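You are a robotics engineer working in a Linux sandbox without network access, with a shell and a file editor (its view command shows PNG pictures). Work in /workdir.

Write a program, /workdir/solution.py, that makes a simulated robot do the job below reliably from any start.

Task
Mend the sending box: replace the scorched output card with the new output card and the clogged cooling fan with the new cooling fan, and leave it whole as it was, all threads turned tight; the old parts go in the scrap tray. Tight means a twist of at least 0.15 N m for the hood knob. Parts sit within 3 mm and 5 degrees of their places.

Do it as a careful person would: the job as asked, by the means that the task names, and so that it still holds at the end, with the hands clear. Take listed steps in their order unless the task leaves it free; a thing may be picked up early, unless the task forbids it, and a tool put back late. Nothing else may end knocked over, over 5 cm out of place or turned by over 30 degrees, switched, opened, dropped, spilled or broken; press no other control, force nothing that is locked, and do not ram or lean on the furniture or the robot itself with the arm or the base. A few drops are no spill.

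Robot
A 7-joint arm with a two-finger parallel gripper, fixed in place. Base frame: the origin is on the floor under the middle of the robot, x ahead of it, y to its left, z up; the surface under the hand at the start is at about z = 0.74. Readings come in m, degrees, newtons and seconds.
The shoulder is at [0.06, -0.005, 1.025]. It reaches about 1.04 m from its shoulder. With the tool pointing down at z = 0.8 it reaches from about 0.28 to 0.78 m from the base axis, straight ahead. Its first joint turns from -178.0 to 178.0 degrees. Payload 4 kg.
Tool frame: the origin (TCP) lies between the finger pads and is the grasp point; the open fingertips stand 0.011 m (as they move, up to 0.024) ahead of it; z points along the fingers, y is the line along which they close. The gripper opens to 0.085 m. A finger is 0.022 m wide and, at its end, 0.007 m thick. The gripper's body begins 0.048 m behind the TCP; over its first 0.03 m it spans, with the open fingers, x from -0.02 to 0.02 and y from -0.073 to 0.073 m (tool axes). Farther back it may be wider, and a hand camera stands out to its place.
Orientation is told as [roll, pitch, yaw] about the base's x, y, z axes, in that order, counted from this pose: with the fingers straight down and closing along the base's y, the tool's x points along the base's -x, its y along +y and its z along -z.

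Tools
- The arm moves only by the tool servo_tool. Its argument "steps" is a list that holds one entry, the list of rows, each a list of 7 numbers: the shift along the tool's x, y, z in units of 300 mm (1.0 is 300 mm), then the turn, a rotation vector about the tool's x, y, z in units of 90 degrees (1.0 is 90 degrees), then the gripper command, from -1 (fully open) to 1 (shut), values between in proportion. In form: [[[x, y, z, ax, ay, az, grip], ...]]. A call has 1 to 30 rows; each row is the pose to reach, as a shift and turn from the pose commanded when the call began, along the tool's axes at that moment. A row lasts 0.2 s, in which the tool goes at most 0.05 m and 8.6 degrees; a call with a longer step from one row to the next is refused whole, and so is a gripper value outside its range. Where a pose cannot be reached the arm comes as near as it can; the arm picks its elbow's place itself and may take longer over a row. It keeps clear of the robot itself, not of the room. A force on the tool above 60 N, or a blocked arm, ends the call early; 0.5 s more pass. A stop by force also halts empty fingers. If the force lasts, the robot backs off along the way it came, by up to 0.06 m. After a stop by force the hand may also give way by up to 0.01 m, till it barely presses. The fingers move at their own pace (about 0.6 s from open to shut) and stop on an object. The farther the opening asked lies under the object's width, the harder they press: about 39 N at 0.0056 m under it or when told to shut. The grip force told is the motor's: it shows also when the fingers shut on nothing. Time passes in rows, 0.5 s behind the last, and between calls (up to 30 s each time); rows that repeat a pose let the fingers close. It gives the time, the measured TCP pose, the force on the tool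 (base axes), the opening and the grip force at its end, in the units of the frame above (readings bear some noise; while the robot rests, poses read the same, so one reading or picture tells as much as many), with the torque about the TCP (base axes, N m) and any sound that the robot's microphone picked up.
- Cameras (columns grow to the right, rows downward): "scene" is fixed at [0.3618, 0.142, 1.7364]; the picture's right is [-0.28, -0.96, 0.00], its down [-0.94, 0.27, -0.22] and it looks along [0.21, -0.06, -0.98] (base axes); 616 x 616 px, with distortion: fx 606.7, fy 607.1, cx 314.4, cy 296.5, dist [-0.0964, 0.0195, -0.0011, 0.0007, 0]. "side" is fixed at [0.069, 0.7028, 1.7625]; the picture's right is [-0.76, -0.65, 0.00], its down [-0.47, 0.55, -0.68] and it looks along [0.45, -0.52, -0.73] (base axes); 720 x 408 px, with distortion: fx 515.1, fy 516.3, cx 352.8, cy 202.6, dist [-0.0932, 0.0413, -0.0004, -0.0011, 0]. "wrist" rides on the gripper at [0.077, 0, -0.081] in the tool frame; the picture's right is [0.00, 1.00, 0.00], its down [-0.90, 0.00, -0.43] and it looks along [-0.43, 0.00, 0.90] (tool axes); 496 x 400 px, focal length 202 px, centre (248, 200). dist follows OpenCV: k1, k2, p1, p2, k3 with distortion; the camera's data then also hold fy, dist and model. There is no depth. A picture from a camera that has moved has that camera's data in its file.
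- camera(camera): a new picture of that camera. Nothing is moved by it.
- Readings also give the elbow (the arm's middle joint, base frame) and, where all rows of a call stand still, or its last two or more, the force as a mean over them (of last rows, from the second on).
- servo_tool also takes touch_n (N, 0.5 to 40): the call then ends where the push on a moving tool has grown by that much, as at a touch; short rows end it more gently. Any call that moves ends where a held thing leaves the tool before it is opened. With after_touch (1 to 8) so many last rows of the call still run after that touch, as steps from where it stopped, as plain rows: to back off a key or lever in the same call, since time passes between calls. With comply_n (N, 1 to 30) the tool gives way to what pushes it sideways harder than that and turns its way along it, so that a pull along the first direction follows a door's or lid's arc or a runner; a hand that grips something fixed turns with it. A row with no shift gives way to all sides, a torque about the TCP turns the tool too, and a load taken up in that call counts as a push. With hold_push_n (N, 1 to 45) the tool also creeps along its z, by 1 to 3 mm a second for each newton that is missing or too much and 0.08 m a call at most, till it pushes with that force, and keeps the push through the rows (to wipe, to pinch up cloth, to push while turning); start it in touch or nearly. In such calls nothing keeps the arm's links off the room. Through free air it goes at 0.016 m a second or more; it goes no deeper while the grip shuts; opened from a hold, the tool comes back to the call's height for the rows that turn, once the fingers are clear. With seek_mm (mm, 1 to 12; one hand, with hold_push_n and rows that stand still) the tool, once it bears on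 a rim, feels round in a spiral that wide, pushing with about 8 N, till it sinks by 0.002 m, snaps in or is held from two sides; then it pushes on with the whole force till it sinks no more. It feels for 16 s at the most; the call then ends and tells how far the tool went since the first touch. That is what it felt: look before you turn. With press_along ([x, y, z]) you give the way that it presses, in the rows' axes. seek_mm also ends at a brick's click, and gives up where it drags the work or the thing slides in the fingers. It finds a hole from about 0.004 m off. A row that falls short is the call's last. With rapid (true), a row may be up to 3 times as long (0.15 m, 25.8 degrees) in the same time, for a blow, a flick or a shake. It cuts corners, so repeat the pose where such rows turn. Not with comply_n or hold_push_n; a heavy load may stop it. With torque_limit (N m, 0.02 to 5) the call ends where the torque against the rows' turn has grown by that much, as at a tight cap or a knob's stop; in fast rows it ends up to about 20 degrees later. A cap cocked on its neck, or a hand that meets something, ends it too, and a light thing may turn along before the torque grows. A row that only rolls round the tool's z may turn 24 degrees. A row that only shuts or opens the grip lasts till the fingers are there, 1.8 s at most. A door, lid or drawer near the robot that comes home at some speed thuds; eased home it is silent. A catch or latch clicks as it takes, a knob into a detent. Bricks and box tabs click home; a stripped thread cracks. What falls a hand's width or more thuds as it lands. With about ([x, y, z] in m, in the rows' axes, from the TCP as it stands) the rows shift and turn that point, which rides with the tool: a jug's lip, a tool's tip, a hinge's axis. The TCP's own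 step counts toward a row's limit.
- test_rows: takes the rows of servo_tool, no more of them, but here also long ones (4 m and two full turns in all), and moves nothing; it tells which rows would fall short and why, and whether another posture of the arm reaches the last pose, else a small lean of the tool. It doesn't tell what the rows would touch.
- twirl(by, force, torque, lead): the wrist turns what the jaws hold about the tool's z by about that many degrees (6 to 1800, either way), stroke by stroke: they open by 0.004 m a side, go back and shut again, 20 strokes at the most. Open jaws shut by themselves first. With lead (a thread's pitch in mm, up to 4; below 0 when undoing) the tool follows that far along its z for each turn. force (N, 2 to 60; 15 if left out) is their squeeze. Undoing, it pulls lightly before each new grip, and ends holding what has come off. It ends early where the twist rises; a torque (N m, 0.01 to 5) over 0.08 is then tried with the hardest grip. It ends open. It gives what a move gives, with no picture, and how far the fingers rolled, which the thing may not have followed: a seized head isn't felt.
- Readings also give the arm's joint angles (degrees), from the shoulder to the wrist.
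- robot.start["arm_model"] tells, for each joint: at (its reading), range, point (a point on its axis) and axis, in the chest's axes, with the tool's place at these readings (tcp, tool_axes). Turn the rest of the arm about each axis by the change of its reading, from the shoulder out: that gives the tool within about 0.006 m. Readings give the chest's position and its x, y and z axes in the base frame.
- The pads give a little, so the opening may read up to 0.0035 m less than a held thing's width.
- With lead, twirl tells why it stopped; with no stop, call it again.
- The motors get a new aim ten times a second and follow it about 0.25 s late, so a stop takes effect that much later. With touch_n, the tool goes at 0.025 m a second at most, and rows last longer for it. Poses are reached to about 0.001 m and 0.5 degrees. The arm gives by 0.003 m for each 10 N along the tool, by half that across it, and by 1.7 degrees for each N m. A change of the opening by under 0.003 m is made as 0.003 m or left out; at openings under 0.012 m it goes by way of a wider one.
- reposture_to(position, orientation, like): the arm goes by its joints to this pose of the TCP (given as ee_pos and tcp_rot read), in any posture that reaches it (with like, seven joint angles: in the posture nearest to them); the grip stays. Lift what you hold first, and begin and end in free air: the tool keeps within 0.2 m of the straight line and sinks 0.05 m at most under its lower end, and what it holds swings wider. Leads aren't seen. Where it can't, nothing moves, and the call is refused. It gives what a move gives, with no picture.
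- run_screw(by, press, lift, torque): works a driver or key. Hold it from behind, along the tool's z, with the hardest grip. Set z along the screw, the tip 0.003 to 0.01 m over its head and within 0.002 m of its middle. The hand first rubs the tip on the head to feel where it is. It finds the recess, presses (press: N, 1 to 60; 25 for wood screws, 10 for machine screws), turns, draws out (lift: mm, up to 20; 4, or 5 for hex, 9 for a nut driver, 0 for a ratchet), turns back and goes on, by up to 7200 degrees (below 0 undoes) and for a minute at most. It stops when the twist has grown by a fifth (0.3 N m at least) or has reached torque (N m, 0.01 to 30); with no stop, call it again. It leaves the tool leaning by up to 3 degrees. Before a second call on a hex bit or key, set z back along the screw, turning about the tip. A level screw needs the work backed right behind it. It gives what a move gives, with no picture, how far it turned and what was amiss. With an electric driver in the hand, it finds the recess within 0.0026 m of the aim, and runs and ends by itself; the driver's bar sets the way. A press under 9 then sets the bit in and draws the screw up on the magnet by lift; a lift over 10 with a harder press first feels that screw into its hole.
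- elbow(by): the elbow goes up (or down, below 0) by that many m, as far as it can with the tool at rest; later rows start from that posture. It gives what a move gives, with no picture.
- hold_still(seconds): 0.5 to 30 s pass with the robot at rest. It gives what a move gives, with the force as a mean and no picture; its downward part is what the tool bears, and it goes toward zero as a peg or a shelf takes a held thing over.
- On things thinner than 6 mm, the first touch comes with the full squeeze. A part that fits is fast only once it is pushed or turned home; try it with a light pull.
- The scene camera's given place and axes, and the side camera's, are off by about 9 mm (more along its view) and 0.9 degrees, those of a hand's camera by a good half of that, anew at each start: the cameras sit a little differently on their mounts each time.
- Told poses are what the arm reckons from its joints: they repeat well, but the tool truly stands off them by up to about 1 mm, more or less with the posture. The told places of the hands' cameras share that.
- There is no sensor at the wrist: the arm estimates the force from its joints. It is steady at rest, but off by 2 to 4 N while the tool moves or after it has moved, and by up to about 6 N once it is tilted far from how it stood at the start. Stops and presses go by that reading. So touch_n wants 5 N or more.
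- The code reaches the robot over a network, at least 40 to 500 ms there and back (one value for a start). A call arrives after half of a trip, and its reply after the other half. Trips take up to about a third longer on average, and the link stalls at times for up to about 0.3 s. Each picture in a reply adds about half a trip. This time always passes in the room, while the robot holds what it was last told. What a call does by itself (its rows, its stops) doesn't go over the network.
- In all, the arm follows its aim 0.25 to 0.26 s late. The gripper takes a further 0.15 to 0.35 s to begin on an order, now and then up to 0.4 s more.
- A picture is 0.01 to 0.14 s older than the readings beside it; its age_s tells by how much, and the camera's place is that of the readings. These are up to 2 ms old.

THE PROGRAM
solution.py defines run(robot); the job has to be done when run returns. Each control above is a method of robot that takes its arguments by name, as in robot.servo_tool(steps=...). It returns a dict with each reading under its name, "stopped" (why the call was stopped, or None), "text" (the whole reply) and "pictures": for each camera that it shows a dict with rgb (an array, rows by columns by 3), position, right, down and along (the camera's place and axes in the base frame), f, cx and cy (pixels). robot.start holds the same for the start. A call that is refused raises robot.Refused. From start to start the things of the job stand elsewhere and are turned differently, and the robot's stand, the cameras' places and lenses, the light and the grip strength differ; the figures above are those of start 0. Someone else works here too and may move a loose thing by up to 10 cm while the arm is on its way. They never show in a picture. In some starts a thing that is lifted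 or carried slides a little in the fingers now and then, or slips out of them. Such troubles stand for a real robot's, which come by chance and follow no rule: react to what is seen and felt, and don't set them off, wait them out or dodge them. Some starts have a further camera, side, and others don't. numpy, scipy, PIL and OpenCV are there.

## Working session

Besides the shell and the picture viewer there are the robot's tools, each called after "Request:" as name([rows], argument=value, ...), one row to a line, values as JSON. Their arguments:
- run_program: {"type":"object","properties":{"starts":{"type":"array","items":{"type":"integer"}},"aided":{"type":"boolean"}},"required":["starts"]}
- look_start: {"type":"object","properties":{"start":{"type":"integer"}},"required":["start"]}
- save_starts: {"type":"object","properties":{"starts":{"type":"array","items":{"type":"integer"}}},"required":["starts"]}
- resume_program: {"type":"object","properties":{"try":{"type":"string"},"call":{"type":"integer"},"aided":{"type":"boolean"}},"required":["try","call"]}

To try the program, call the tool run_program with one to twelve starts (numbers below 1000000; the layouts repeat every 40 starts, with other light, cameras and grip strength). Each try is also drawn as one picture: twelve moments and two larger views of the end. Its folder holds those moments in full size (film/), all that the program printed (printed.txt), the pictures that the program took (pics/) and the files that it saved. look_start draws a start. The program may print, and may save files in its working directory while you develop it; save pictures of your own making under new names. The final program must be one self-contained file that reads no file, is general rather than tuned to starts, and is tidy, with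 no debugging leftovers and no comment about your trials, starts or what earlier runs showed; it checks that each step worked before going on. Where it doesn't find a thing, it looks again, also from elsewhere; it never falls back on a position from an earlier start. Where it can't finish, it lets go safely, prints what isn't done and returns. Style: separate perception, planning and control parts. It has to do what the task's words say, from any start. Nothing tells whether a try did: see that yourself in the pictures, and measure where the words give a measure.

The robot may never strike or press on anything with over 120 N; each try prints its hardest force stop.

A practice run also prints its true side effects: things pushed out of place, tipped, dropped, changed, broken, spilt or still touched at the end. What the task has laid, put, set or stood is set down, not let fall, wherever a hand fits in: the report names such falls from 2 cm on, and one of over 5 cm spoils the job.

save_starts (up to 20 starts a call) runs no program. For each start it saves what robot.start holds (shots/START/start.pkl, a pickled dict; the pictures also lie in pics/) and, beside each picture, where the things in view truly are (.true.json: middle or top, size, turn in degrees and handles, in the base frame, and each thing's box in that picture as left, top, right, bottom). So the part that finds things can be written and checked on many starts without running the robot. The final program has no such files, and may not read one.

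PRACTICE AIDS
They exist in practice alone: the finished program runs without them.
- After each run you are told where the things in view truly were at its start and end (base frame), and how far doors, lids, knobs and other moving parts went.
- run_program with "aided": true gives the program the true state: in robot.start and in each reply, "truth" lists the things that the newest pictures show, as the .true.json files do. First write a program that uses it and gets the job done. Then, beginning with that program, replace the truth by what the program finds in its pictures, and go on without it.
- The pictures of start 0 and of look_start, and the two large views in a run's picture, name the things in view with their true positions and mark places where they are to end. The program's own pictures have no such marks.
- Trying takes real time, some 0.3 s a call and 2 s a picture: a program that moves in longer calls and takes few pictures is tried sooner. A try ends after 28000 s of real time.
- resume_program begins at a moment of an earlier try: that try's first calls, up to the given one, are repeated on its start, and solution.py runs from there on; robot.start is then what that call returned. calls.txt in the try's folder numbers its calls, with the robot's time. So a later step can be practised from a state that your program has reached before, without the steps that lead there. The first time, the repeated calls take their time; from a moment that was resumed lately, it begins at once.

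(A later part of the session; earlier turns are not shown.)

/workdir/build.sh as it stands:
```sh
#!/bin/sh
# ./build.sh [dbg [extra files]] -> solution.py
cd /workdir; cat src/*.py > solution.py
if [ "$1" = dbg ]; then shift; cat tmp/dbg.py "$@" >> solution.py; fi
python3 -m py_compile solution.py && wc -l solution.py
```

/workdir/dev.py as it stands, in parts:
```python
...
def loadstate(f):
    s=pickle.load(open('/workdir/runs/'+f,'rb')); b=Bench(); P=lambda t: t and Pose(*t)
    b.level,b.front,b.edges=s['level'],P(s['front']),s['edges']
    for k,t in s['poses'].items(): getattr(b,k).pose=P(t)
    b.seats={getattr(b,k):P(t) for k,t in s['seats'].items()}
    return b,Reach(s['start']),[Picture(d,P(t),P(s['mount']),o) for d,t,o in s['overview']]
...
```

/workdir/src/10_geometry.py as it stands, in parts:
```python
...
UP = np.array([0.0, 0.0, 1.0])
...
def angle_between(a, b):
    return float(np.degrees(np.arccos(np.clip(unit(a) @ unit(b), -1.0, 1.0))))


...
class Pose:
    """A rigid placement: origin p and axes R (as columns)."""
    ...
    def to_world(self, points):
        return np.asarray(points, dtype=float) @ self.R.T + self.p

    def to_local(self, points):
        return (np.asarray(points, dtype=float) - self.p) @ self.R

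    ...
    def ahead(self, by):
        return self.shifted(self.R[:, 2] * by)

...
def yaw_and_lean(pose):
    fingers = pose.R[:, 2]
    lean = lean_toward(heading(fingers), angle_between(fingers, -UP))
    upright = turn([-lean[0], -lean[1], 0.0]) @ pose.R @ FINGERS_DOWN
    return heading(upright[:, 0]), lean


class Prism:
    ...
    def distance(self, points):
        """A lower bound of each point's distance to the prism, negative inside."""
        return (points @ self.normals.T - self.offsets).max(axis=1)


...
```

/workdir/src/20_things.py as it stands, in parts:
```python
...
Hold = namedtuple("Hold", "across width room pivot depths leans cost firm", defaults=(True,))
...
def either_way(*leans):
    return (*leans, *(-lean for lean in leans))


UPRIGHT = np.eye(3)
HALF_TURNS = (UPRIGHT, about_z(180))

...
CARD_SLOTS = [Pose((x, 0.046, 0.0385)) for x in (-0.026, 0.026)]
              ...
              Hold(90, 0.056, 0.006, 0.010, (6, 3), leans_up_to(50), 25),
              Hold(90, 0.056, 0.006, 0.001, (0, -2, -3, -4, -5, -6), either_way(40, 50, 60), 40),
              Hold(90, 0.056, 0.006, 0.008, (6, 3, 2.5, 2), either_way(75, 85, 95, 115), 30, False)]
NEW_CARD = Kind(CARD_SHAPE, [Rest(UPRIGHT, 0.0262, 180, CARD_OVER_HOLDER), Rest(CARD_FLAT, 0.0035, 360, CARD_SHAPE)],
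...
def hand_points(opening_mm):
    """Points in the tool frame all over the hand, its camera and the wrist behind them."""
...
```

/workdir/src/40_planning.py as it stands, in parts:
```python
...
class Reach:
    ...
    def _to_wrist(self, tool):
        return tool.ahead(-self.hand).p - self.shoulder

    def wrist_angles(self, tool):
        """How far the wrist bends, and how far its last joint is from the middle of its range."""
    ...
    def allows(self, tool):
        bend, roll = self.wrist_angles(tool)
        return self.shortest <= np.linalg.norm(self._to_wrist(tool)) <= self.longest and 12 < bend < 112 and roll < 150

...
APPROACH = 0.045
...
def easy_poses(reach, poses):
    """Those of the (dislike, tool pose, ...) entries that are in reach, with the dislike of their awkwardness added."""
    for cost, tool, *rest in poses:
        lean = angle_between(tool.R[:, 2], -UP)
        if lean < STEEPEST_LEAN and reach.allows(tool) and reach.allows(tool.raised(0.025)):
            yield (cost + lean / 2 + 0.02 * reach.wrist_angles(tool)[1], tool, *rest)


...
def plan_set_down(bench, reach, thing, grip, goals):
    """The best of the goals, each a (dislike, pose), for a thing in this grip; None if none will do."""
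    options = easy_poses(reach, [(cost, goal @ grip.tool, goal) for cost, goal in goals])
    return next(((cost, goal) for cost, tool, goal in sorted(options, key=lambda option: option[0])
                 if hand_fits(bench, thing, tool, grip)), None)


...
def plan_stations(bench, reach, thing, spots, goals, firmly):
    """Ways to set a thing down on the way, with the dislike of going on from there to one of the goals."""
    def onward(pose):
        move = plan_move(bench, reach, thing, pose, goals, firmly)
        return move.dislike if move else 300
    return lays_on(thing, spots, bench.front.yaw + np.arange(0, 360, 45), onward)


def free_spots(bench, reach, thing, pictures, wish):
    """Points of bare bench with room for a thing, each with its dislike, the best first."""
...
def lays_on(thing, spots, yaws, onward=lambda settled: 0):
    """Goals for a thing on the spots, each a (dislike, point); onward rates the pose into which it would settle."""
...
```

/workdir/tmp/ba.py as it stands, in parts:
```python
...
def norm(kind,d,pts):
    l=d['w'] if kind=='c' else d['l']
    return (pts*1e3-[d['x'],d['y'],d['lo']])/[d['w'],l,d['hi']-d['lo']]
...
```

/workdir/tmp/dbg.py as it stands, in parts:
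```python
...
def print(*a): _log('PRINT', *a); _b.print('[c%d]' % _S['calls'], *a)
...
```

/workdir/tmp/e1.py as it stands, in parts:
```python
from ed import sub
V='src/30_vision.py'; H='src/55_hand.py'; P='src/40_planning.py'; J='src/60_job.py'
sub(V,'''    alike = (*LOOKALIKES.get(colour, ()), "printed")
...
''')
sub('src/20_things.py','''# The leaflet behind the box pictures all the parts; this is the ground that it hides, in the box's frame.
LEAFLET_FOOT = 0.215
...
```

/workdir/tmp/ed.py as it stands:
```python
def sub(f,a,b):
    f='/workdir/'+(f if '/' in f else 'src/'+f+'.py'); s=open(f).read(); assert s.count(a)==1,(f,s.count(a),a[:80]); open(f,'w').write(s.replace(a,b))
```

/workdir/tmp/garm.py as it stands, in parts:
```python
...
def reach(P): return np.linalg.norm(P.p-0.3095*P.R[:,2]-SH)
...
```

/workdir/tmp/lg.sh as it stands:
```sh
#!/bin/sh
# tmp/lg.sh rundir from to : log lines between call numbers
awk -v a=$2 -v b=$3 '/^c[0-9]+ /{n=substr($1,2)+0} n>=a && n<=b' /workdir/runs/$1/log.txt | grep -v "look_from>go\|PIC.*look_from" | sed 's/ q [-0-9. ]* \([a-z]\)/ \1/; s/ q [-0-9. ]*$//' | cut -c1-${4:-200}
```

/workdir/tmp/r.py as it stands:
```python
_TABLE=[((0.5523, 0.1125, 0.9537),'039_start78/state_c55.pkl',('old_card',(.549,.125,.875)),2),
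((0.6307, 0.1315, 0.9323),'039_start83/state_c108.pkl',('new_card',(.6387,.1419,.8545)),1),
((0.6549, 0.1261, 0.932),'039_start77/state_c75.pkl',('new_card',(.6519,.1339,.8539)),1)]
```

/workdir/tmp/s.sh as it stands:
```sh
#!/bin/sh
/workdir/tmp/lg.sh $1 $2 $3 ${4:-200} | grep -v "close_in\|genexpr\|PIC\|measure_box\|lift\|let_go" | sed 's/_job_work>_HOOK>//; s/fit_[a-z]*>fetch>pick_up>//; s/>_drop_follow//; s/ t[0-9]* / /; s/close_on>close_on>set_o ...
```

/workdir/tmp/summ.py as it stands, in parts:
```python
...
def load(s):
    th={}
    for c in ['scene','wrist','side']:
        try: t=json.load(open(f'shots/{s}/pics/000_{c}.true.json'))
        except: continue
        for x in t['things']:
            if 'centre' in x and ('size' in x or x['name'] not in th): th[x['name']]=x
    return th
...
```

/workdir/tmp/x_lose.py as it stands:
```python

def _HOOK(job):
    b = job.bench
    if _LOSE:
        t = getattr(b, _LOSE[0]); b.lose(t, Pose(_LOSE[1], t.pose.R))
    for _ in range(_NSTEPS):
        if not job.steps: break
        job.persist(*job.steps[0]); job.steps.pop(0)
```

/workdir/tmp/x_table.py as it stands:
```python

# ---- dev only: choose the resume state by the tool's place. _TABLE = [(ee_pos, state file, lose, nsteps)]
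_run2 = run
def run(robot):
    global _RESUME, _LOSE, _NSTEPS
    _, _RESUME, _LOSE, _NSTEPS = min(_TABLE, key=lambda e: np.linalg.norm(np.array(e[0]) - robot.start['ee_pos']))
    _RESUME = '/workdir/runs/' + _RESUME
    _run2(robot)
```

Request:
resume_program(try="039_start83", call=124, aided=true)

```text
start 83: the program ran to its end; ended at 1438 s after 338 calls; force stops 0; side effects: none; picture: runs/041_start83/film.png
truly, at the start (base frame, m): cooling fan middle [0.572, 0.14, 0.765], turned -50.0 degrees; sending box hood middle [0.575, -0.02, 0.787], turned -90.0 degrees; output card middle [0.705, 0.226, 0.766], turned -55.0 degrees; hood knob middle [0.575, -0.02, 0.835], turned -90.0 degrees; scrap tray top [0.58, -0.255, 0.744], turned -90.0 degrees; sending box middle [0.575, -0.02, 0.788], turned -90.0 degrees; module puller middle [0.71, -0.04, 0.772], turned 180.0 degrees; scrap tray middle [0.58, -0.255, 0.755], turned -90.0 degrees
truly, at the end (base frame, m): cooling fan middle [0.572, 0.14, 0.765], turned -50.0 degrees; sending box hood middle [0.408, -0.255, 0.78], turned -90.0 degrees; output card middle [0.6, 0.026, 0.779], turned -89.0 degrees; output card middle [0.395, 0.047, 0.743], turned -90.0 degrees; hood knob middle [0.445, -0.04, 0.748], turned 81.0 degrees; scorched output card middle [0.617, -0.256, 0.747], turned 178.0 degrees; clogged cooling fan middle [0.575, -0.082, 0.78], turned -89.0 degrees; scrap tray top [0.58, -0.255, 0.744], turned -90.0 degrees; sending box middle [0.574, -0.02, 0.788], turned -89.0 degrees; module puller middle [0.71, -0.04, 0.772], turned 180.0 degrees; scrap tray middle [0.58, -0.255, 0.755], turned -90.0 degrees; spares holder middle [0.705, 0.226, 0.751], turned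 -55.0 degrees
[c22] fit the new card: the new card or something near it is no longer where it was
[c63] fit the new card: the held thing slipped out of the fingers
[c145] fit the new card: there is no way to grip the new card
[c209] fit the new card: there is no way to grip the new card
[c273] fit the new card: there is no way to grip the new card
[c337] fit the new card: there is no way to grip the new card
[c337] Giving up: could not fit the new card. Not done: fit the new card; put the clogged fan in the scrap tray; fit the new fan; put the hood back; screw the hood knob on tight.
```

Request:
resume_program(try="039_start77", call=92, aided=true)

```text
start 77: the program ran to its end; ended at 568 s after 53 calls; force stops 0; side effects: none; picture: runs/042_start77/film.png
truly, at the start (base frame, m): cooling fan middle [0.715, 0.125, 0.765], turned 133.0 degrees; sending box hood middle [0.725, -0.07, 0.787], turned -90.0 degrees; output card middle [0.639, 0.172, 0.766], turned -77.0 degrees; hood knob middle [0.725, -0.07, 0.835], turned -90.0 degrees; scrap tray top [0.73, -0.305, 0.744], turned -90.0 degrees
truly, at the end (base frame, m): cooling fan middle [0.715, 0.125, 0.765], turned 133.0 degrees; sending box hood middle [0.559, -0.305, 0.78], turned -90.0 degrees; output card middle [0.75, -0.024, 0.779], turned -90.0 degrees; output card middle [0.699, -0.025, 0.779], turned -90.0 degrees; hood knob middle [0.597, -0.09, 0.748], turned -90.0 degrees; scorched output card middle [0.692, -0.308, 0.747], turned -2.0 degrees; clogged cooling fan middle [0.725, -0.132, 0.78], turned -90.0 degrees; scrap tray top [0.73, -0.305, 0.744], turned -90.0 degrees; sending box middle [0.724, -0.07, 0.788], turned -90.0 degrees; module puller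 middle [0.86, -0.09, 0.772], turned 180.0 degrees; sending box leaflet middle [1.005, -0.01, 0.873], turned -95.0 degrees; scrap tray middle [0.73, -0.305, 0.755], turned -90.0 degrees; spares holder middle [0.64, 0.172, 0.751], turned -77.0 degrees
[c52] The box is mended.
```

```bash
cd /workdir && tmp/s.sh 041_start83 0 150 170 | grep -v "search_tumbled\|height_over\|>go " | head -70
```

```text
    search NEW_CARD [636.6 166.1 743.1] y96.1 t84.0 score 0.99 supp 1.00
    search NEW_CARD [636.6 166.2 743.2] y96.0 t84.0 score 0.93 supp 0.91
    search NEW_CARD [636.6 166.1 743.1] y96.2 t84.0 score 0.95 supp 0.98
    plan_move new card None
    plan_move new card w 56/68 dislike 406 yaw -84 lean [-33.81  -3.61]
c21 go [0.6322, 0.2049, 0.7998] [-0.1, -34.0, -83.8] F [0.0, -0.3, 0.4] w 0.0684 0.1
PRINT fit the new card: the new card or something near it is no longer where it was
    search NEW_CARD [658.  143.7 765.9] y93.8 t0.0 score 0.41 supp 0.16
    search NEW_CARD [651.4 143.9 765.9] y100.9 t0.0 score 0.21 supp 0.11
    search NEW_CARD [670.5 114.1 743.3] y93.6 t84.0 score 0.87 supp 0.96
    search NEW_CARD [670.3 113.9 743. ] y93.6 t84.0 score 0.99 supp 1.00
    search NEW_CARD [670.5 114.  743.1] y93.7 t84.0 score 0.91 supp 0.97
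    plan_move new card None
    plan_move new card w 56/68 dislike 369 yaw -86 lean [1.   0.07]
c55 go [0.662, 0.1015, 0.8469] [-0.1, 0.3, -132.2] F [-2.0, -0.1, 1.6] w 0.0679 0.2
c56 go [0.6699, 0.1212, 0.8055] [0.1, 0.7, -86.4] F [0.6, 0.6, 1.6] w 0.0684 0.1
c61 take>close [0.6706, 0.1217, 0.7609] [0.1, 0.7, -86.4] F [0.4, -0.9, 2.0] w 0.056 29.4
PRINT fit the new card: the held thing slipped out of the fingers
    search NEW_CARD [554.1  80.  743.5] y42.8 t84.0 score 0.59 supp 0.50
    search NEW_CARD [553.7  78.1 743.3] y46.6 t84.0 score 0.60 supp 0.65
    search NEW_CARD [553.7  78.5 744.8] y46.3 t84.0 score 0.52 supp 0.49
    plan_move new card None
    plan_move new card None
    plan_rescue new card w 46/60 dislike 25 yaw 130 lean [-5.41 21.25]
c86 go [0.5776, 0.0866, 0.8143] [20.1, -9.4, 128.5] F [1.0, 0.9, 0.5] w 0.06 0.0
c91 take>close [0.5619, 0.0826, 0.7722] [20.2, -9.6, 128.5] F [-0.1, -0.1, 1.1] w 0.0452 30.0
c94 empty_hand>lower_as_held>feel [0.396, 0.0467, 0.7746] [0.1, 0.0, 130.3] F [0.2, -0.2, 0.8] w 0.0452 29.7 stopped in row 19
    search NEW_CARD [396.5  45.2 743.4] y41.6 t84.0 score 0.94 supp 0.98
    plan_move new card None
    plan_move new card w 56/68 dislike 368 yaw -138 lean [ 0.66 -0.75]
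c101 go [0.4011, 0.0495, 0.8055] [0.0, 1.1, -138.2] F [0.2, 0.1, 1.0] w 0.0679 0.1
c106 take>close [0.4025, 0.0503, 0.7617] [0.0, 1.1, -138.2] F [0.2, -1.9, 0.9] w 0.056 29.3
c109 lower>feel [0.4031, 0.0472, 0.7614] [-0.1, 1.1, 180.0] F [0.4, -1.1, 1.2] w 0.056 29.1 stopped in row 20:
    search NEW_CARD [395.2  47.1 743.1] y-0.1 t84.0 score 0.92 supp 0.99
    plan_move new card None
    plan_move new card w 56/68 dislike 368 yaw 180 lean [-0. -1.]
c116 go [0.4024, 0.0467, 0.8057] [-0.1, 0.9, 179.7] F [0.5, -0.3, 1.8] w 0.0679 0.0
c121 take>close [0.4033, 0.0473, 0.7607] [-0.1, 1.0, 179.7] F [-0.4, -0.7, 1.2] w 0.056 29.9
c124 lower>feel [0.4034, 0.0471, 0.7607] [-0.1, 1.0, -179.8] F [-0.1, -1.6, 0.9] w 0.056 29.4 stopped in row 2
    search NEW_CARD [395.4  47.2 743.4] y0.5 t84.0 score 0.91 supp 1.00
    plan_move new card None
    plan_move new card w 56/68 dislike 368 yaw -180 lean [ 0.01 -1.  ]
c131 go [0.4019, 0.0476, 0.8058] [0.1, 0.9, -179.4] F [0.8, 0.2, 1.2] w 0.0679 0.1
c136 take>close [0.4035, 0.0471, 0.7611] [0.1, 0.9, -179.4] F [-0.5, -1.0, 0.8] w 0.056 29.1
c139 lower>feel [0.4031, 0.0474, 0.761] [0.1, 0.9, -179.9] F [-0.8, -1.5, 1.8] w 0.056 29.1 stopped in row 21:
    search NEW_CARD [395.4  47.3 742.8] y0.1 t84.0 score 0.93 supp 0.98
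PRINT fit the new card: there is no way to grip the new card
    search NEW_CARD [395.3  47.2 743.3] y0.0 t84.0 score 0.92 supp 0.99
    plan_move new card None
    plan_move new card w 56/68 dislike 368 yaw -180 lean [-0. -1.]
c150 go [0.4019, 0.0472, 0.8056] [0.0, 1.0, -179.9] F [0.3, -1.2, 1.1] w 0.0679 0.0
```

```bash
cd /workdir && cat > tmp/t_flat.py <<'E'
from dev import *
import re
from multiprocessing import Pool
def state_after(run,frag):
    L=[l for l in open(f'/workdir/runs/{run}/log.txt') if l.startswith('=== done') and frag in l]
    return L and f'{run}/state_c{int(L[0].split(" c")[-1])}.pkl'
runs={}
for d in sorted(glob.glob('/workdir/runs/0[23]*_start*')):
    run=os.path.basename(d)
    if int(run[:3]) in (26,27,33,34,39) and state_after(run,'scorched card in the scrap'): runs[int(run.split('start')[1])%40]=run
def one(item):
    k,run=item; f=state_after(run,'scorched card in the scrap'); b,reach,survey=loadstate(f); slot=pickle.load(open('/workdir/runs/'+f,'rb'))['slot']
    card=b.new_card; card.pose=None
    goals=[(0,b.box.pose@CARD_SLOTS[slot]@Pose(R=t)) for t in HALF_TURNS]
    spots=free_spots(b,reach,card,survey,b.front.to_world((-0.13,-0.02,0)))
    ends={}
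    for g in usual_grips(h for h in card.kind.holds if h.firm and h.width>.05):
        lean=round(angle_between(g.tool.R[:,2],-UP))
        if lean>=40:
            ok=plan_set_down(b,reach,card,g,goals)
            if ok: ends[lean]=min(ends.get(lean,999),round(ok[0]))
    out=[]
    for c,s in spots:
        st=plan_stations(b,reach,card,[(0,s)],goals,True)
        out.append(sum(x[0]<300 for x in st[::5]))
    return k,(b.box.pose.p[:2]).round(3),round(b.box.pose.yaw),slot,ends,out
if __name__=='__main__':
    for r in Pool(2).map(one,sorted(runs.items())): print(*r)
E
export OMP_NUM_THREADS=1 OPENBLAS_NUM_THREADS=1; time ./py tmp/t_flat.py; python3 -c "
import pickle; s=pickle.load(open('/workdir/shots/0/start.pkl','rb')); print(s['arm_model']['range'])"
```

```text
0 [0.625 0.029] 0 0 {50: 25, 40: 20} [0, 0, 0, 2]
1 [0.626 0.03 ] 0 0 {50: 25, 40: 20} [2, 4, 4, 4]
2 [ 0.676 -0.02 ] 0 0 {50: 25, 40: 20} [2, 4, 4, 5]
3 [ 0.575 -0.02 ] 1 0 {40: 20} [0, 0, 0, 0]
4 [0.725 0.03 ] 0 0 {50: 25, 40: 20} [5, 4, 2, 4]
5 [ 0.675 -0.071] 0 0 {50: 25, 40: 20} [2, 2, 4, 5]
6 [0.673 0.032] 0 0 {50: 25, 40: 20} [4, 3, 5, 1]
7 [0.674 0.03 ] 1 0 {40: 20} [0, 0, 0, 0]
8 [0.625 0.03 ] 0 0 {} [0, 0, 0, 0]
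9 [0.626 0.03 ] 0 0 {50: 25, 40: 20} [2, 4, 4, 4]
10 [ 0.575 -0.07 ] 0 0 {40: 20} [0, 0, 0, 0]
11 [0.421 0.322] 45 0 {} [0, 0, 0, 0]
12 [ 0.625 -0.021] 0 0 {50: 25, 40: 20} [2, 2, 1, 2]
13 [ 0.677 -0.12 ] 0 0 {40: 20} [0, 0, 0, 0]
14 [0.726 0.03 ] 0 0 {50: 25, 40: 20} [5, 5, 4, 5]
15 [ 0.675 -0.07 ] 0 0 {50: 25, 40: 20} [1, 4, 4, 3]
16 [ 0.675 -0.07 ] 0 0 {50: 25, 40: 20} [2, 2, 4, 4]
18 [ 0.625 -0.069] 0 0 {50: 25, 40: 20} [2, 2, 2, 4]
19 [ 0.576 -0.12 ] 0 0 {40: 20} [0, 0, 0, 0]
20 [ 0.575 -0.021] 0 0 {40: 20} [0, 0, 0, 0]
21 [0.625 0.03 ] 0 0 {50: 25, 40: 20} [2, 3, 5, 4]
22 [0.675 0.079] 0 0 {40: 20} [0, 0, 0, 0]
23 [0.675 0.08 ] 0 0 {50: 25, 40: 20} [4, 3, 4, 1]
24 [0.575 0.03 ] 0 0 {40: 20} [0, 0, 0, 0]
25 [ 0.725 -0.02 ] 0 0 {50: 25, 40: 20} [5, 4, 4, 4]
26 [ 0.626 -0.07 ] 0 0 {40: 20} [0, 0, 0, 0]
27 [0.625 0.079] 0 0 {50: 25, 40: 20} [0, 0, 0, 0]
28 [0.625 0.08 ] 0 0 {50: 25, 40: 20} [0, 0, 0, 0]
29 [ 0.725 -0.02 ] 0 0 {50: 25, 40: 20} [5, 4, 5, 4]
30 [0.724 0.08 ] 0 0 {50: 25, 40: 21} [4, 4, 5, 4]
31 [ 0.576 -0.02 ] 0 0 {40: 20} [0, 0, 0, 0]
32 [0.725 0.08 ] 0 0 {50: 25, 40: 21} [4, 4, 6, 4]
33 [0.675 0.08 ] 0 0 {40: 20} [0, 0, 0, 0]
34 [ 0.674 -0.02 ] 0 0 {50: 25, 40: 20} [3, 4, 4, 5]
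35 [ 0.725 -0.07 ] 0 0 {50: 25, 40: 20} [4, 5, 4, 4]
36 [0.625 0.031] 0 0 {50: 25, 40: 20} [2, 4, 1, 2]
37 [ 0.726 -0.069] 0 0 {50: 25, 40: 20} [4, 5, 2, 4]
39 [ 0.675 -0.019] 0 0 {50: 25, 40: 20} [2, 2, 5, 2]
[[-175.0, 175.0], [-126.0, 126.0], [-175.0, 175.0], [2.0, 145.0], [-175.0, 175.0], [-117.0, 117.0], [-175.0, 175.0]]
real	3m8.772s
user	5m4.127s
sys	0m1.424s
```

```bash
cd /workdir && cat > tmp/e.py <<'E'
exec(open('/workdir/tmp/ed.py').read())
sub('20_things','''              Hold(90, 0.056, 0.006, 0.001, (0, -2, -3, -4, -5, -6), either_way(40, 50, 60), 40),
''','''              *[Hold(90, 0.056, 0.006, 0.001, corner_depths(lean), either_way(lean), 45) for lean in (30, 40, 50, 60)],
''')
sub('20_things','''UPRIGHT = np.eye(3)
''','''def corner_depths(lean):
    """Depths at which just a corner of each leaning fingertip reaches past a thin board, by 5 mm down to 2 mm."""
    return tuple((bite - 11 * np.cos(np.radians(lean))) / np.sin(np.radians(lean)) for bite in (5, 4, 3.5, 3, 2.5, 2))


UPRIGHT = np.eye(3)
''')
E
python3 tmp/e.py
sed -i 's/if lean>=40:/if lean>=30:/; s/sorted(runs.items())/[x for x in sorted(runs.items()) if len(sys.argv)<2 or str(x[0]) in sys.argv[1:]]/' tmp/t_flat.py; cat py; export OMP_NUM_THREADS=1 OPENBLAS_NUM_THREADS=1; time ./py tmp/t_flat.py 0 3 7 8 10 11 13 19 22 26 27 28 33 4
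```

```text
#!/bin/sh
cd /workdir; PYTHONPATH=/workdir:/workdir/tmp:$PYTHONPATH exec python3 "$@"
0 [0.625 0.029] 0 0 {50: 25, 40: 20} [0, 0, 0, np.int64(2)]
3 [ 0.575 -0.02 ] 1 0 {40: 20} [0, 0, 0, 0]
4 [0.725 0.03 ] 0 0 {50: 25, 40: 20} [np.int64(5), np.int64(4), np.int64(2), np.int64(4)]
7 [0.674 0.03 ] 1 0 {40: 20} [np.int64(1), np.int64(4), np.int64(4), np.int64(4)]
8 [0.625 0.03 ] 0 0 {} [0, 0, 0, 0]
10 [ 0.575 -0.07 ] 0 0 {40: 20} [0, 0, 0, 0]
11 [0.421 0.322] 45 0 {30: 15} [0, 0, 0, 0]
13 [ 0.677 -0.12 ] 0 0 {40: 20} [0, 0, 0, 0]
19 [ 0.576 -0.12 ] 0 0 {40: 20} [0, 0, 0, 0]
22 [0.675 0.079] 0 0 {40: 20} [np.int64(3), np.int64(4), np.int64(4), np.int64(4)]
26 [ 0.626 -0.07 ] 0 0 {40: 20} [0, np.int64(3), np.int64(3), np.int64(3)]
27 [0.625 0.079] 0 0 {50: 25, 40: 20} [0, 0, 0, 0]
28 [0.625 0.08 ] 0 0 {50: 25, 40: 20} [0, 0, 0, 0]
33 [0.675 0.08 ] 0 0 {40: 20} [np.int64(3), np.int64(1), np.int64(1), np.int64(2)]
real	1m50.395s
user	3m17.649s
sys	0m0.997s
```

```bash
cd /workdir && cat > tmp/q.py <<'E'
from dev import *
from t_flat import runs,state_after
for k in map(int,sys.argv[1:]):
    run=runs[k]; f=state_after(run,'scorched card in the scrap'); b,reach,survey=loadstate(f)
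    card=b.new_card; card.pose=None
    goals=[(0,b.box.pose@CARD_SLOTS[0]@Pose(R=t)) for t in HALF_TURNS]
    spots=free_spots(b,reach,card,survey,b.front.to_world((-0.13,-0.02,0)))
    print(k,run,'spots',[s[:2].round(3).tolist() for c,s in spots],'knob',b.knob.pose.p,'shoulder',reach.shoulder)
    def why(tool,g):
        lean=angle_between(tool.R[:,2],-UP); bend,roll=reach.wrist_angles(tool); d=np.linalg.norm(reach._to_wrist(tool))
        pts=np.vstack([tool.ahead(-bk).to_world(hand_points(round(1000*o))) for o,bk in ((g.width,0),(g.opening,0),(g.opening,.02),(g.opening,APPROACH))])
        rooms={t.name:min(p.distance(t.pose.to_local(pts)).min() for p in t.kind.shape) for t in b.things if t.pose is not None}
        n=min(rooms,key=rooms.get)
        return 'lean %.0f yaw %.0f d %.3f bend %.0f roll %.0f low %.1f room %.1f %s'%(lean,yaw_and_lean(tool)[0],d,bend,roll,1e3*(pts[:,2].min()-b.level),1e3*rooms[n],n)
    for L in (30,40):
        hold=[h for h in card.kind.holds if h.cost==45 and h.leans[0]==L][0]; hold=hold._replace(depths=hold.depths[3:4],leans=(L,))
        for g in usual_grips([hold]):
            for c,goal in goals: print('  end',L,why(goal@g.tool,g))
    hold=[h for h in card.kind.holds if h.cost==45 and h.leans[0]==40][0]; hold=hold._replace(depths=hold.depths[3:4])
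    for c,pose in lays_on(card,[(0,spots[0][1])],np.arange(0,360,45))[::5]:
        for g in usual_grips([hold]):
            t=pose@g.tool
            if angle_between(t.R[:,2],-UP)<62 and t.R[2,0]>0: print('  pick',round(pose.yaw),why(t,g))
E
./py tmp/q.py 3 8
```

```text
3 039_start83 spots [[0.395, 0.047], [0.433, 0.072], [0.395, 0.097], [0.433, 0.122]] knob [ 0.446 -0.041  0.748] shoulder [ 0.056 -0.004  1.025]
  end 30 lean 30 yaw 1 d 0.666 bend 95 roll 178 low 45.3 room -3.3 box
  end 30 lean 30 yaw -179 d 0.326 bend 13 roll 175 low 45.3 room 20.5 box
  end 30 lean 30 yaw -179 d 0.666 bend 95 roll 2 low 45.3 room -3.3 box
  end 30 lean 30 yaw 1 d 0.326 bend 13 roll 5 low 45.3 room 20.5 box
  end 40 lean 40 yaw 1 d 0.710 bend 114 roll 178 low 38.9 room -3.0 box
  end 40 lean 40 yaw -179 d 0.277 bend 38 roll 180 low 38.9 room 15.9 box
  end 40 lean 40 yaw -179 d 0.710 bend 114 roll 2 low 38.9 room -3.0 box
  end 40 lean 40 yaw 1 d 0.277 bend 38 roll 0 low 38.9 room 15.9 box
  pick 0 lean 44 yaw 0 d 0.578 bend 85 roll 177 low 1.9 room 8.3 hood knob
  pick 45 lean 44 yaw 45 d 0.552 bend 79 roll 167 low 1.9 room 26.6 box
  pick 90 lean 44 yaw 90 d 0.446 bend 59 roll 162 low 1.9 room 42.9 box
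  pick 135 lean 44 yaw 135 d 0.280 bend 44 roll 169 low 1.9 room 81.0 box
  pick 180 lean 44 yaw 180 d 0.122 bend 114 roll 152 low 1.9 room 54.9 hood knob
  pick -135 lean 44 yaw -135 d 0.212 bend 54 roll 149 low 1.9 room 20.2 hood knob
  pick -90 lean 44 yaw -90 d 0.388 bend 50 roll 167 low 1.9 room 18.3 hood knob
  pick -45 lean 44 yaw -45 d 0.520 bend 72 roll 163 low 1.9 room 16.4 box
8 026_start48 spots [[0.495, 0.21], [0.545, 0.21], [0.47, 0.248], [0.52, 0.248]] knob [ 0.495 -0.002  0.749] shoulder [ 0.061 -0.005  1.025]
  end 30 lean 30 yaw 0 d 0.716 bend 109 roll 173 low 45.3 room -3.3 box
  end 30 lean 30 yaw -180 d 0.379 bend 8 roll 144 low 45.3 room 20.5 box
  end 30 lean 30 yaw -180 d 0.716 bend 109 roll 7 low 45.3 room -3.3 box
  end 30 lean 30 yaw 0 d 0.379 bend 8 roll 36 low 45.3 room 20.5 box
  end 40 lean 40 yaw 0 d 0.760 bend 119 roll 173 low 38.9 room -3.0 box
  end 40 lean 40 yaw -180 d 0.332 bend 29 roll 175 low 38.9 room 15.9 box
  end 40 lean 40 yaw -180 d 0.760 bend 119 roll 7 low 38.9 room -3.0 box
  end 40 lean 40 yaw 0 d 0.332 bend 29 roll 5 low 38.9 room -3.1 new fan
  pick 0 lean 44 yaw 0 d 0.705 bend 110 roll 162 low 1.9 room 20.5 box
  pick 45 lean 44 yaw 45 d 0.713 bend 114 roll 167 low 1.9 room 53.7 box
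  pick 90 lean 44 yaw 90 d 0.627 bend 85 roll 148 low 1.9 room 81.7 new fan
  pick 135 lean 44 yaw 135 d 0.468 bend 52 roll 150 low 1.9 room 53.0 new fan
  pick 180 lean 44 yaw 180 d 0.296 bend 47 roll 175 low 1.9 room 20.5 new fan
  pick -135 lean 44 yaw -135 d 0.275 bend 52 roll 173 low 1.9 room 3.4 new fan
  pick -90 lean 44 yaw -90 d 0.437 bend 48 roll 154 low 1.9 room 3.4 new fan
  pick -45 lean 44 yaw -45 d 0.604 bend 79 roll 147 low 1.9 room 13.3 new fan
```

```bash
cd /workdir && grep -h "plan_move" runs/0{26,27,33}_start*/log.txt | awk '{for(i=1;i<=NF;i++) if($i=="dislike") d=$(i+1); if($0~/None/) d=999; b=(d>=999?"None":(d>100?">100":(d>60?">60":"<=60"))); c[$2" "$3" "b]++} END{for(k in c) print k,c[k]}' | sort; grep -l "plan_move.*None" runs/0{26,27,33}_start*/log.txt
cat > tmp/e.py <<'E'
exec(open('/workdir/tmp/ed.py').read())
sub('40_planning','12 < bend < 112 and roll < 150','12 < bend < 112 and roll < 168')
sub('40_planning','''            yield (cost + lean / 2 + 0.02 * reach.wrist_angles(tool)[1], tool, *rest)
''','''            roll = reach.wrist_angles(tool)[1]
            yield (cost + lean / 2 + 0.02 * roll + 100 * (roll > 150), tool, *rest)
''')
E
python3 tmp/e.py; sed -i 's/out.append(sum(x\[0\]<300 for x in st\[::5\]))/out.append(int(sum(x[0]<300 for x in st[::5])))/' tmp/t_flat.py;  export OMP_NUM_THREADS=1 OPENBLAS_NUM_THREADS=1; time ./py tmp/t_flat.py 0 3 8 10 11 13 19 26 27 28 20 24 31
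```

```text
clogged fan <=60 27
hood hold <=60 31
hood knob <=60 72
hood knob >60 1
hood knob None 1
hood w <=60 25
new card <=60 25
new card >60 1
new fan <=60 31
new fan >60 1
new fan None 1
scorched card <=60 28
runs/027_start74/log.txt
runs/033_start63/log.txt
0 [0.625 0.029] 0 0 {50: 25, 40: 20} [3, 5, 4, 5]
3 [ 0.575 -0.02 ] 1 0 {40: 20} [4, 4, 2, 4]
8 [0.625 0.03 ] 0 0 {} [0, 0, 0, 0]
10 [ 0.575 -0.07 ] 0 0 {40: 20} [0, 0, 0, 0]
11 [0.421 0.322] 45 0 {30: 15} [1, 0, 0, 2]
13 [ 0.677 -0.12 ] 0 0 {40: 20} [0, 0, 0, 0]
19 [ 0.576 -0.12 ] 0 0 {40: 20} [4, 4, 1, 2]
20 [ 0.575 -0.021] 0 0 {40: 20} [4, 4, 4, 4]
24 [0.575 0.03 ] 0 0 {40: 20} [3, 5, 4, 4]
26 [ 0.626 -0.07 ] 0 0 {40: 20} [3, 4, 4, 3]
27 [0.625 0.079] 0 0 {50: 25, 40: 20} [4, 4, 4, 2]
28 [0.625 0.08 ] 0 0 {50: 25, 40: 20} [4, 4, 4, 3]
31 [ 0.576 -0.02 ] 0 0 {40: 20} [4, 3, 1, 2]
real	2m19.663s
user	4m26.064s
sys	0m0.921s
```

```bash
cd /workdir && ./py tmp/q.py 10 13 | grep -v "end 30"; grep -B3 -A3 "plan_move.*None" runs/027_start74/log.txt | cut -c1-140; ./build.sh dbg tmp/r.py tmp/x_lose.py tmp/x_table.py
```

```text
10 026_start50 spots [[0.432, 0.047], [0.432, 0.097], [0.482, 0.11], [0.445, 0.147]] knob [ 0.444 -0.128  0.748] shoulder [ 0.063 -0.005  1.025]
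  end 40 lean 40 yaw -0 d 0.703 bend 111 roll 178 low 38.9 room -3.0 box
  end 40 lean 40 yaw 180 d 0.270 bend 39 roll 180 low 38.9 room 15.9 box
  end 40 lean 40 yaw 180 d 0.703 bend 111 roll 2 low 38.9 room -3.0 box
  end 40 lean 40 yaw -0 d 0.270 bend 39 roll 0 low 38.9 room -3.1 new fan
  pick 0 lean 44 yaw 0 d 0.608 bend 90 roll 176 low 1.9 room 24.1 box
  pick 45 lean 44 yaw 45 d 0.580 bend 83 roll 165 low 1.9 room 15.0 box
  pick 90 lean 44 yaw 90 d 0.470 bend 61 roll 159 low 1.9 room 32.8 box
  pick 135 lean 44 yaw 135 d 0.301 bend 44 roll 174 low 1.9 room 52.6 box
  pick 180 lean 44 yaw 180 d 0.149 bend 94 roll 163 low 1.9 room 23.8 new fan
  pick -135 lean 44 yaw -135 d 0.236 bend 51 roll 157 low 1.9 room 3.4 new fan
  pick -90 lean 44 yaw -90 d 0.414 bend 52 roll 162 low 1.9 room 3.4 new fan
  pick -45 lean 44 yaw -45 d 0.550 bend 76 roll 161 low 1.9 room 11.2 new fan
13 026_start53 spots [[0.521, 0.086], [0.596, 0.061], [0.559, 0.111], [0.521, 0.136]] knob [ 0.547 -0.14   0.748] shoulder [ 0.056 -0.004  1.025]
  end 40 lean 40 yaw -0 d 0.815 bend 119 roll 175 low 38.9 room -3.0 box
  end 40 lean 40 yaw 180 d 0.384 bend 22 roll 171 low 38.9 room 15.9 box
  end 40 lean 40 yaw 180 d 0.815 bend 119 roll 5 low 38.9 room -3.0 box
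  end 40 lean 40 yaw -0 d 0.384 bend 22 roll 9 low 38.9 room -1.0 new fan
  pick 0 lean 44 yaw 0 d 0.708 bend 112 roll 173 low 1.9 room 21.6 new fan
  pick 45 lean 44 yaw 45 d 0.683 bend 103 roll 159 low 1.9 room 40.4 spares holder
  pick 90 lean 44 yaw 90 d 0.569 bend 72 roll 147 low 1.9 room 66.7 new fan
  pick 135 lean 44 yaw 135 d 0.395 bend 44 roll 162 low 1.9 room 73.8 new fan
  pick 180 lean 44 yaw 180 d 0.250 bend 58 roll 174 low 1.9 room 38.6 new fan
  pick -135 lean 44 yaw -135 d 0.311 bend 45 roll 178 low 1.9 room -0.1 new fan
  pick -90 lean 44 yaw -90 d 0.489 bend 57 roll 149 low 1.9 room 4.5 new fan
  pick -45 lean 44 yaw -45 d 0.638 bend 89 roll 151 low 1.9 room -0.5 new fan
    search KNOB [662.  -11.8 753.7] y179.4 t90.0 score 0.15 supp 0.00 0.4s
    search KNOB [662.  -11.8 753.7] y179.4 t90.0 score 0.15 supp 0.00 0.4s
    search_tumbled KNOB [674.  -32.9 840.4] y-6.2 t88.6 score 1.00 supp 0.97 4.0s
    plan_move hood knob None 0.0s
    plan_move hood knob hold 1 dislike 73 yaw -91 lean [58.53  3.95] 1.1s
c257 t792 fit_knob>fetch>pick_up>take>reach_for>go [0.6748, -0.0883, 0.8753] [-8.3, 58.3, -96.0] F [0.5, -1.3, 1.6] w 0.0444 0.1 q -35.1 107
c258 PIC 82 fit_knob>fetch>pick_up>take>reach_for>confirm
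2168 solution.py
```

Request:
resume_program(try="039_start83", call=124, aided=true)

```text
start 83: the program ran to its end; ended at 713 s after 64 calls; force stops 0; side effects: none; picture: runs/043_start83/film.png
truly, at the start (base frame, m): cooling fan middle [0.572, 0.14, 0.765], turned -50.0 degrees; sending box hood middle [0.575, -0.02, 0.787], turned -90.0 degrees; output card middle [0.705, 0.226, 0.766], turned -55.0 degrees; hood knob middle [0.575, -0.02, 0.835], turned -90.0 degrees; scrap tray top [0.58, -0.255, 0.744], turned -90.0 degrees; sending box middle [0.575, -0.02, 0.788], turned -90.0 degrees; module puller middle [0.71, -0.04, 0.772], turned 180.0 degrees; scrap tray middle [0.58, -0.255, 0.755], turned -90.0 degrees
truly, at the end (base frame, m): cooling fan middle [0.572, 0.14, 0.765], turned -50.0 degrees; sending box hood middle [0.408, -0.255, 0.78], turned -90.0 degrees; output card middle [0.6, 0.026, 0.779], turned -89.0 degrees; output card middle [0.548, 0.025, 0.779], turned -89.0 degrees; hood knob middle [0.445, -0.04, 0.748], turned 81.0 degrees; scorched output card middle [0.617, -0.256, 0.747], turned 178.0 degrees; clogged cooling fan middle [0.575, -0.082, 0.78], turned -89.0 degrees; scrap tray top [0.58, -0.255, 0.744], turned -90.0 degrees; sending box middle [0.574, -0.02, 0.788], turned -89.0 degrees; module puller middle [0.71, -0.04, 0.772], turned 180.0 degrees; scrap tray middle [0.58, -0.255, 0.755], turned -90.0 degrees; sending box leaflet middle [0.884, -0.042, 0.873], turned -91.0 degrees; spares holder middle [0.705, 0.226, 0.751], turned -55.0 degrees
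[c22] fit the new card: the new card or something near it is no longer where it was
[c63] The box is mended.
```

```bash
cd /workdir && ./build.sh && cp solution.py good1.py && grep -n "dbg\|_log\|truth\|pickle\|open(" solution.py
```

```text
2042 solution.py
```

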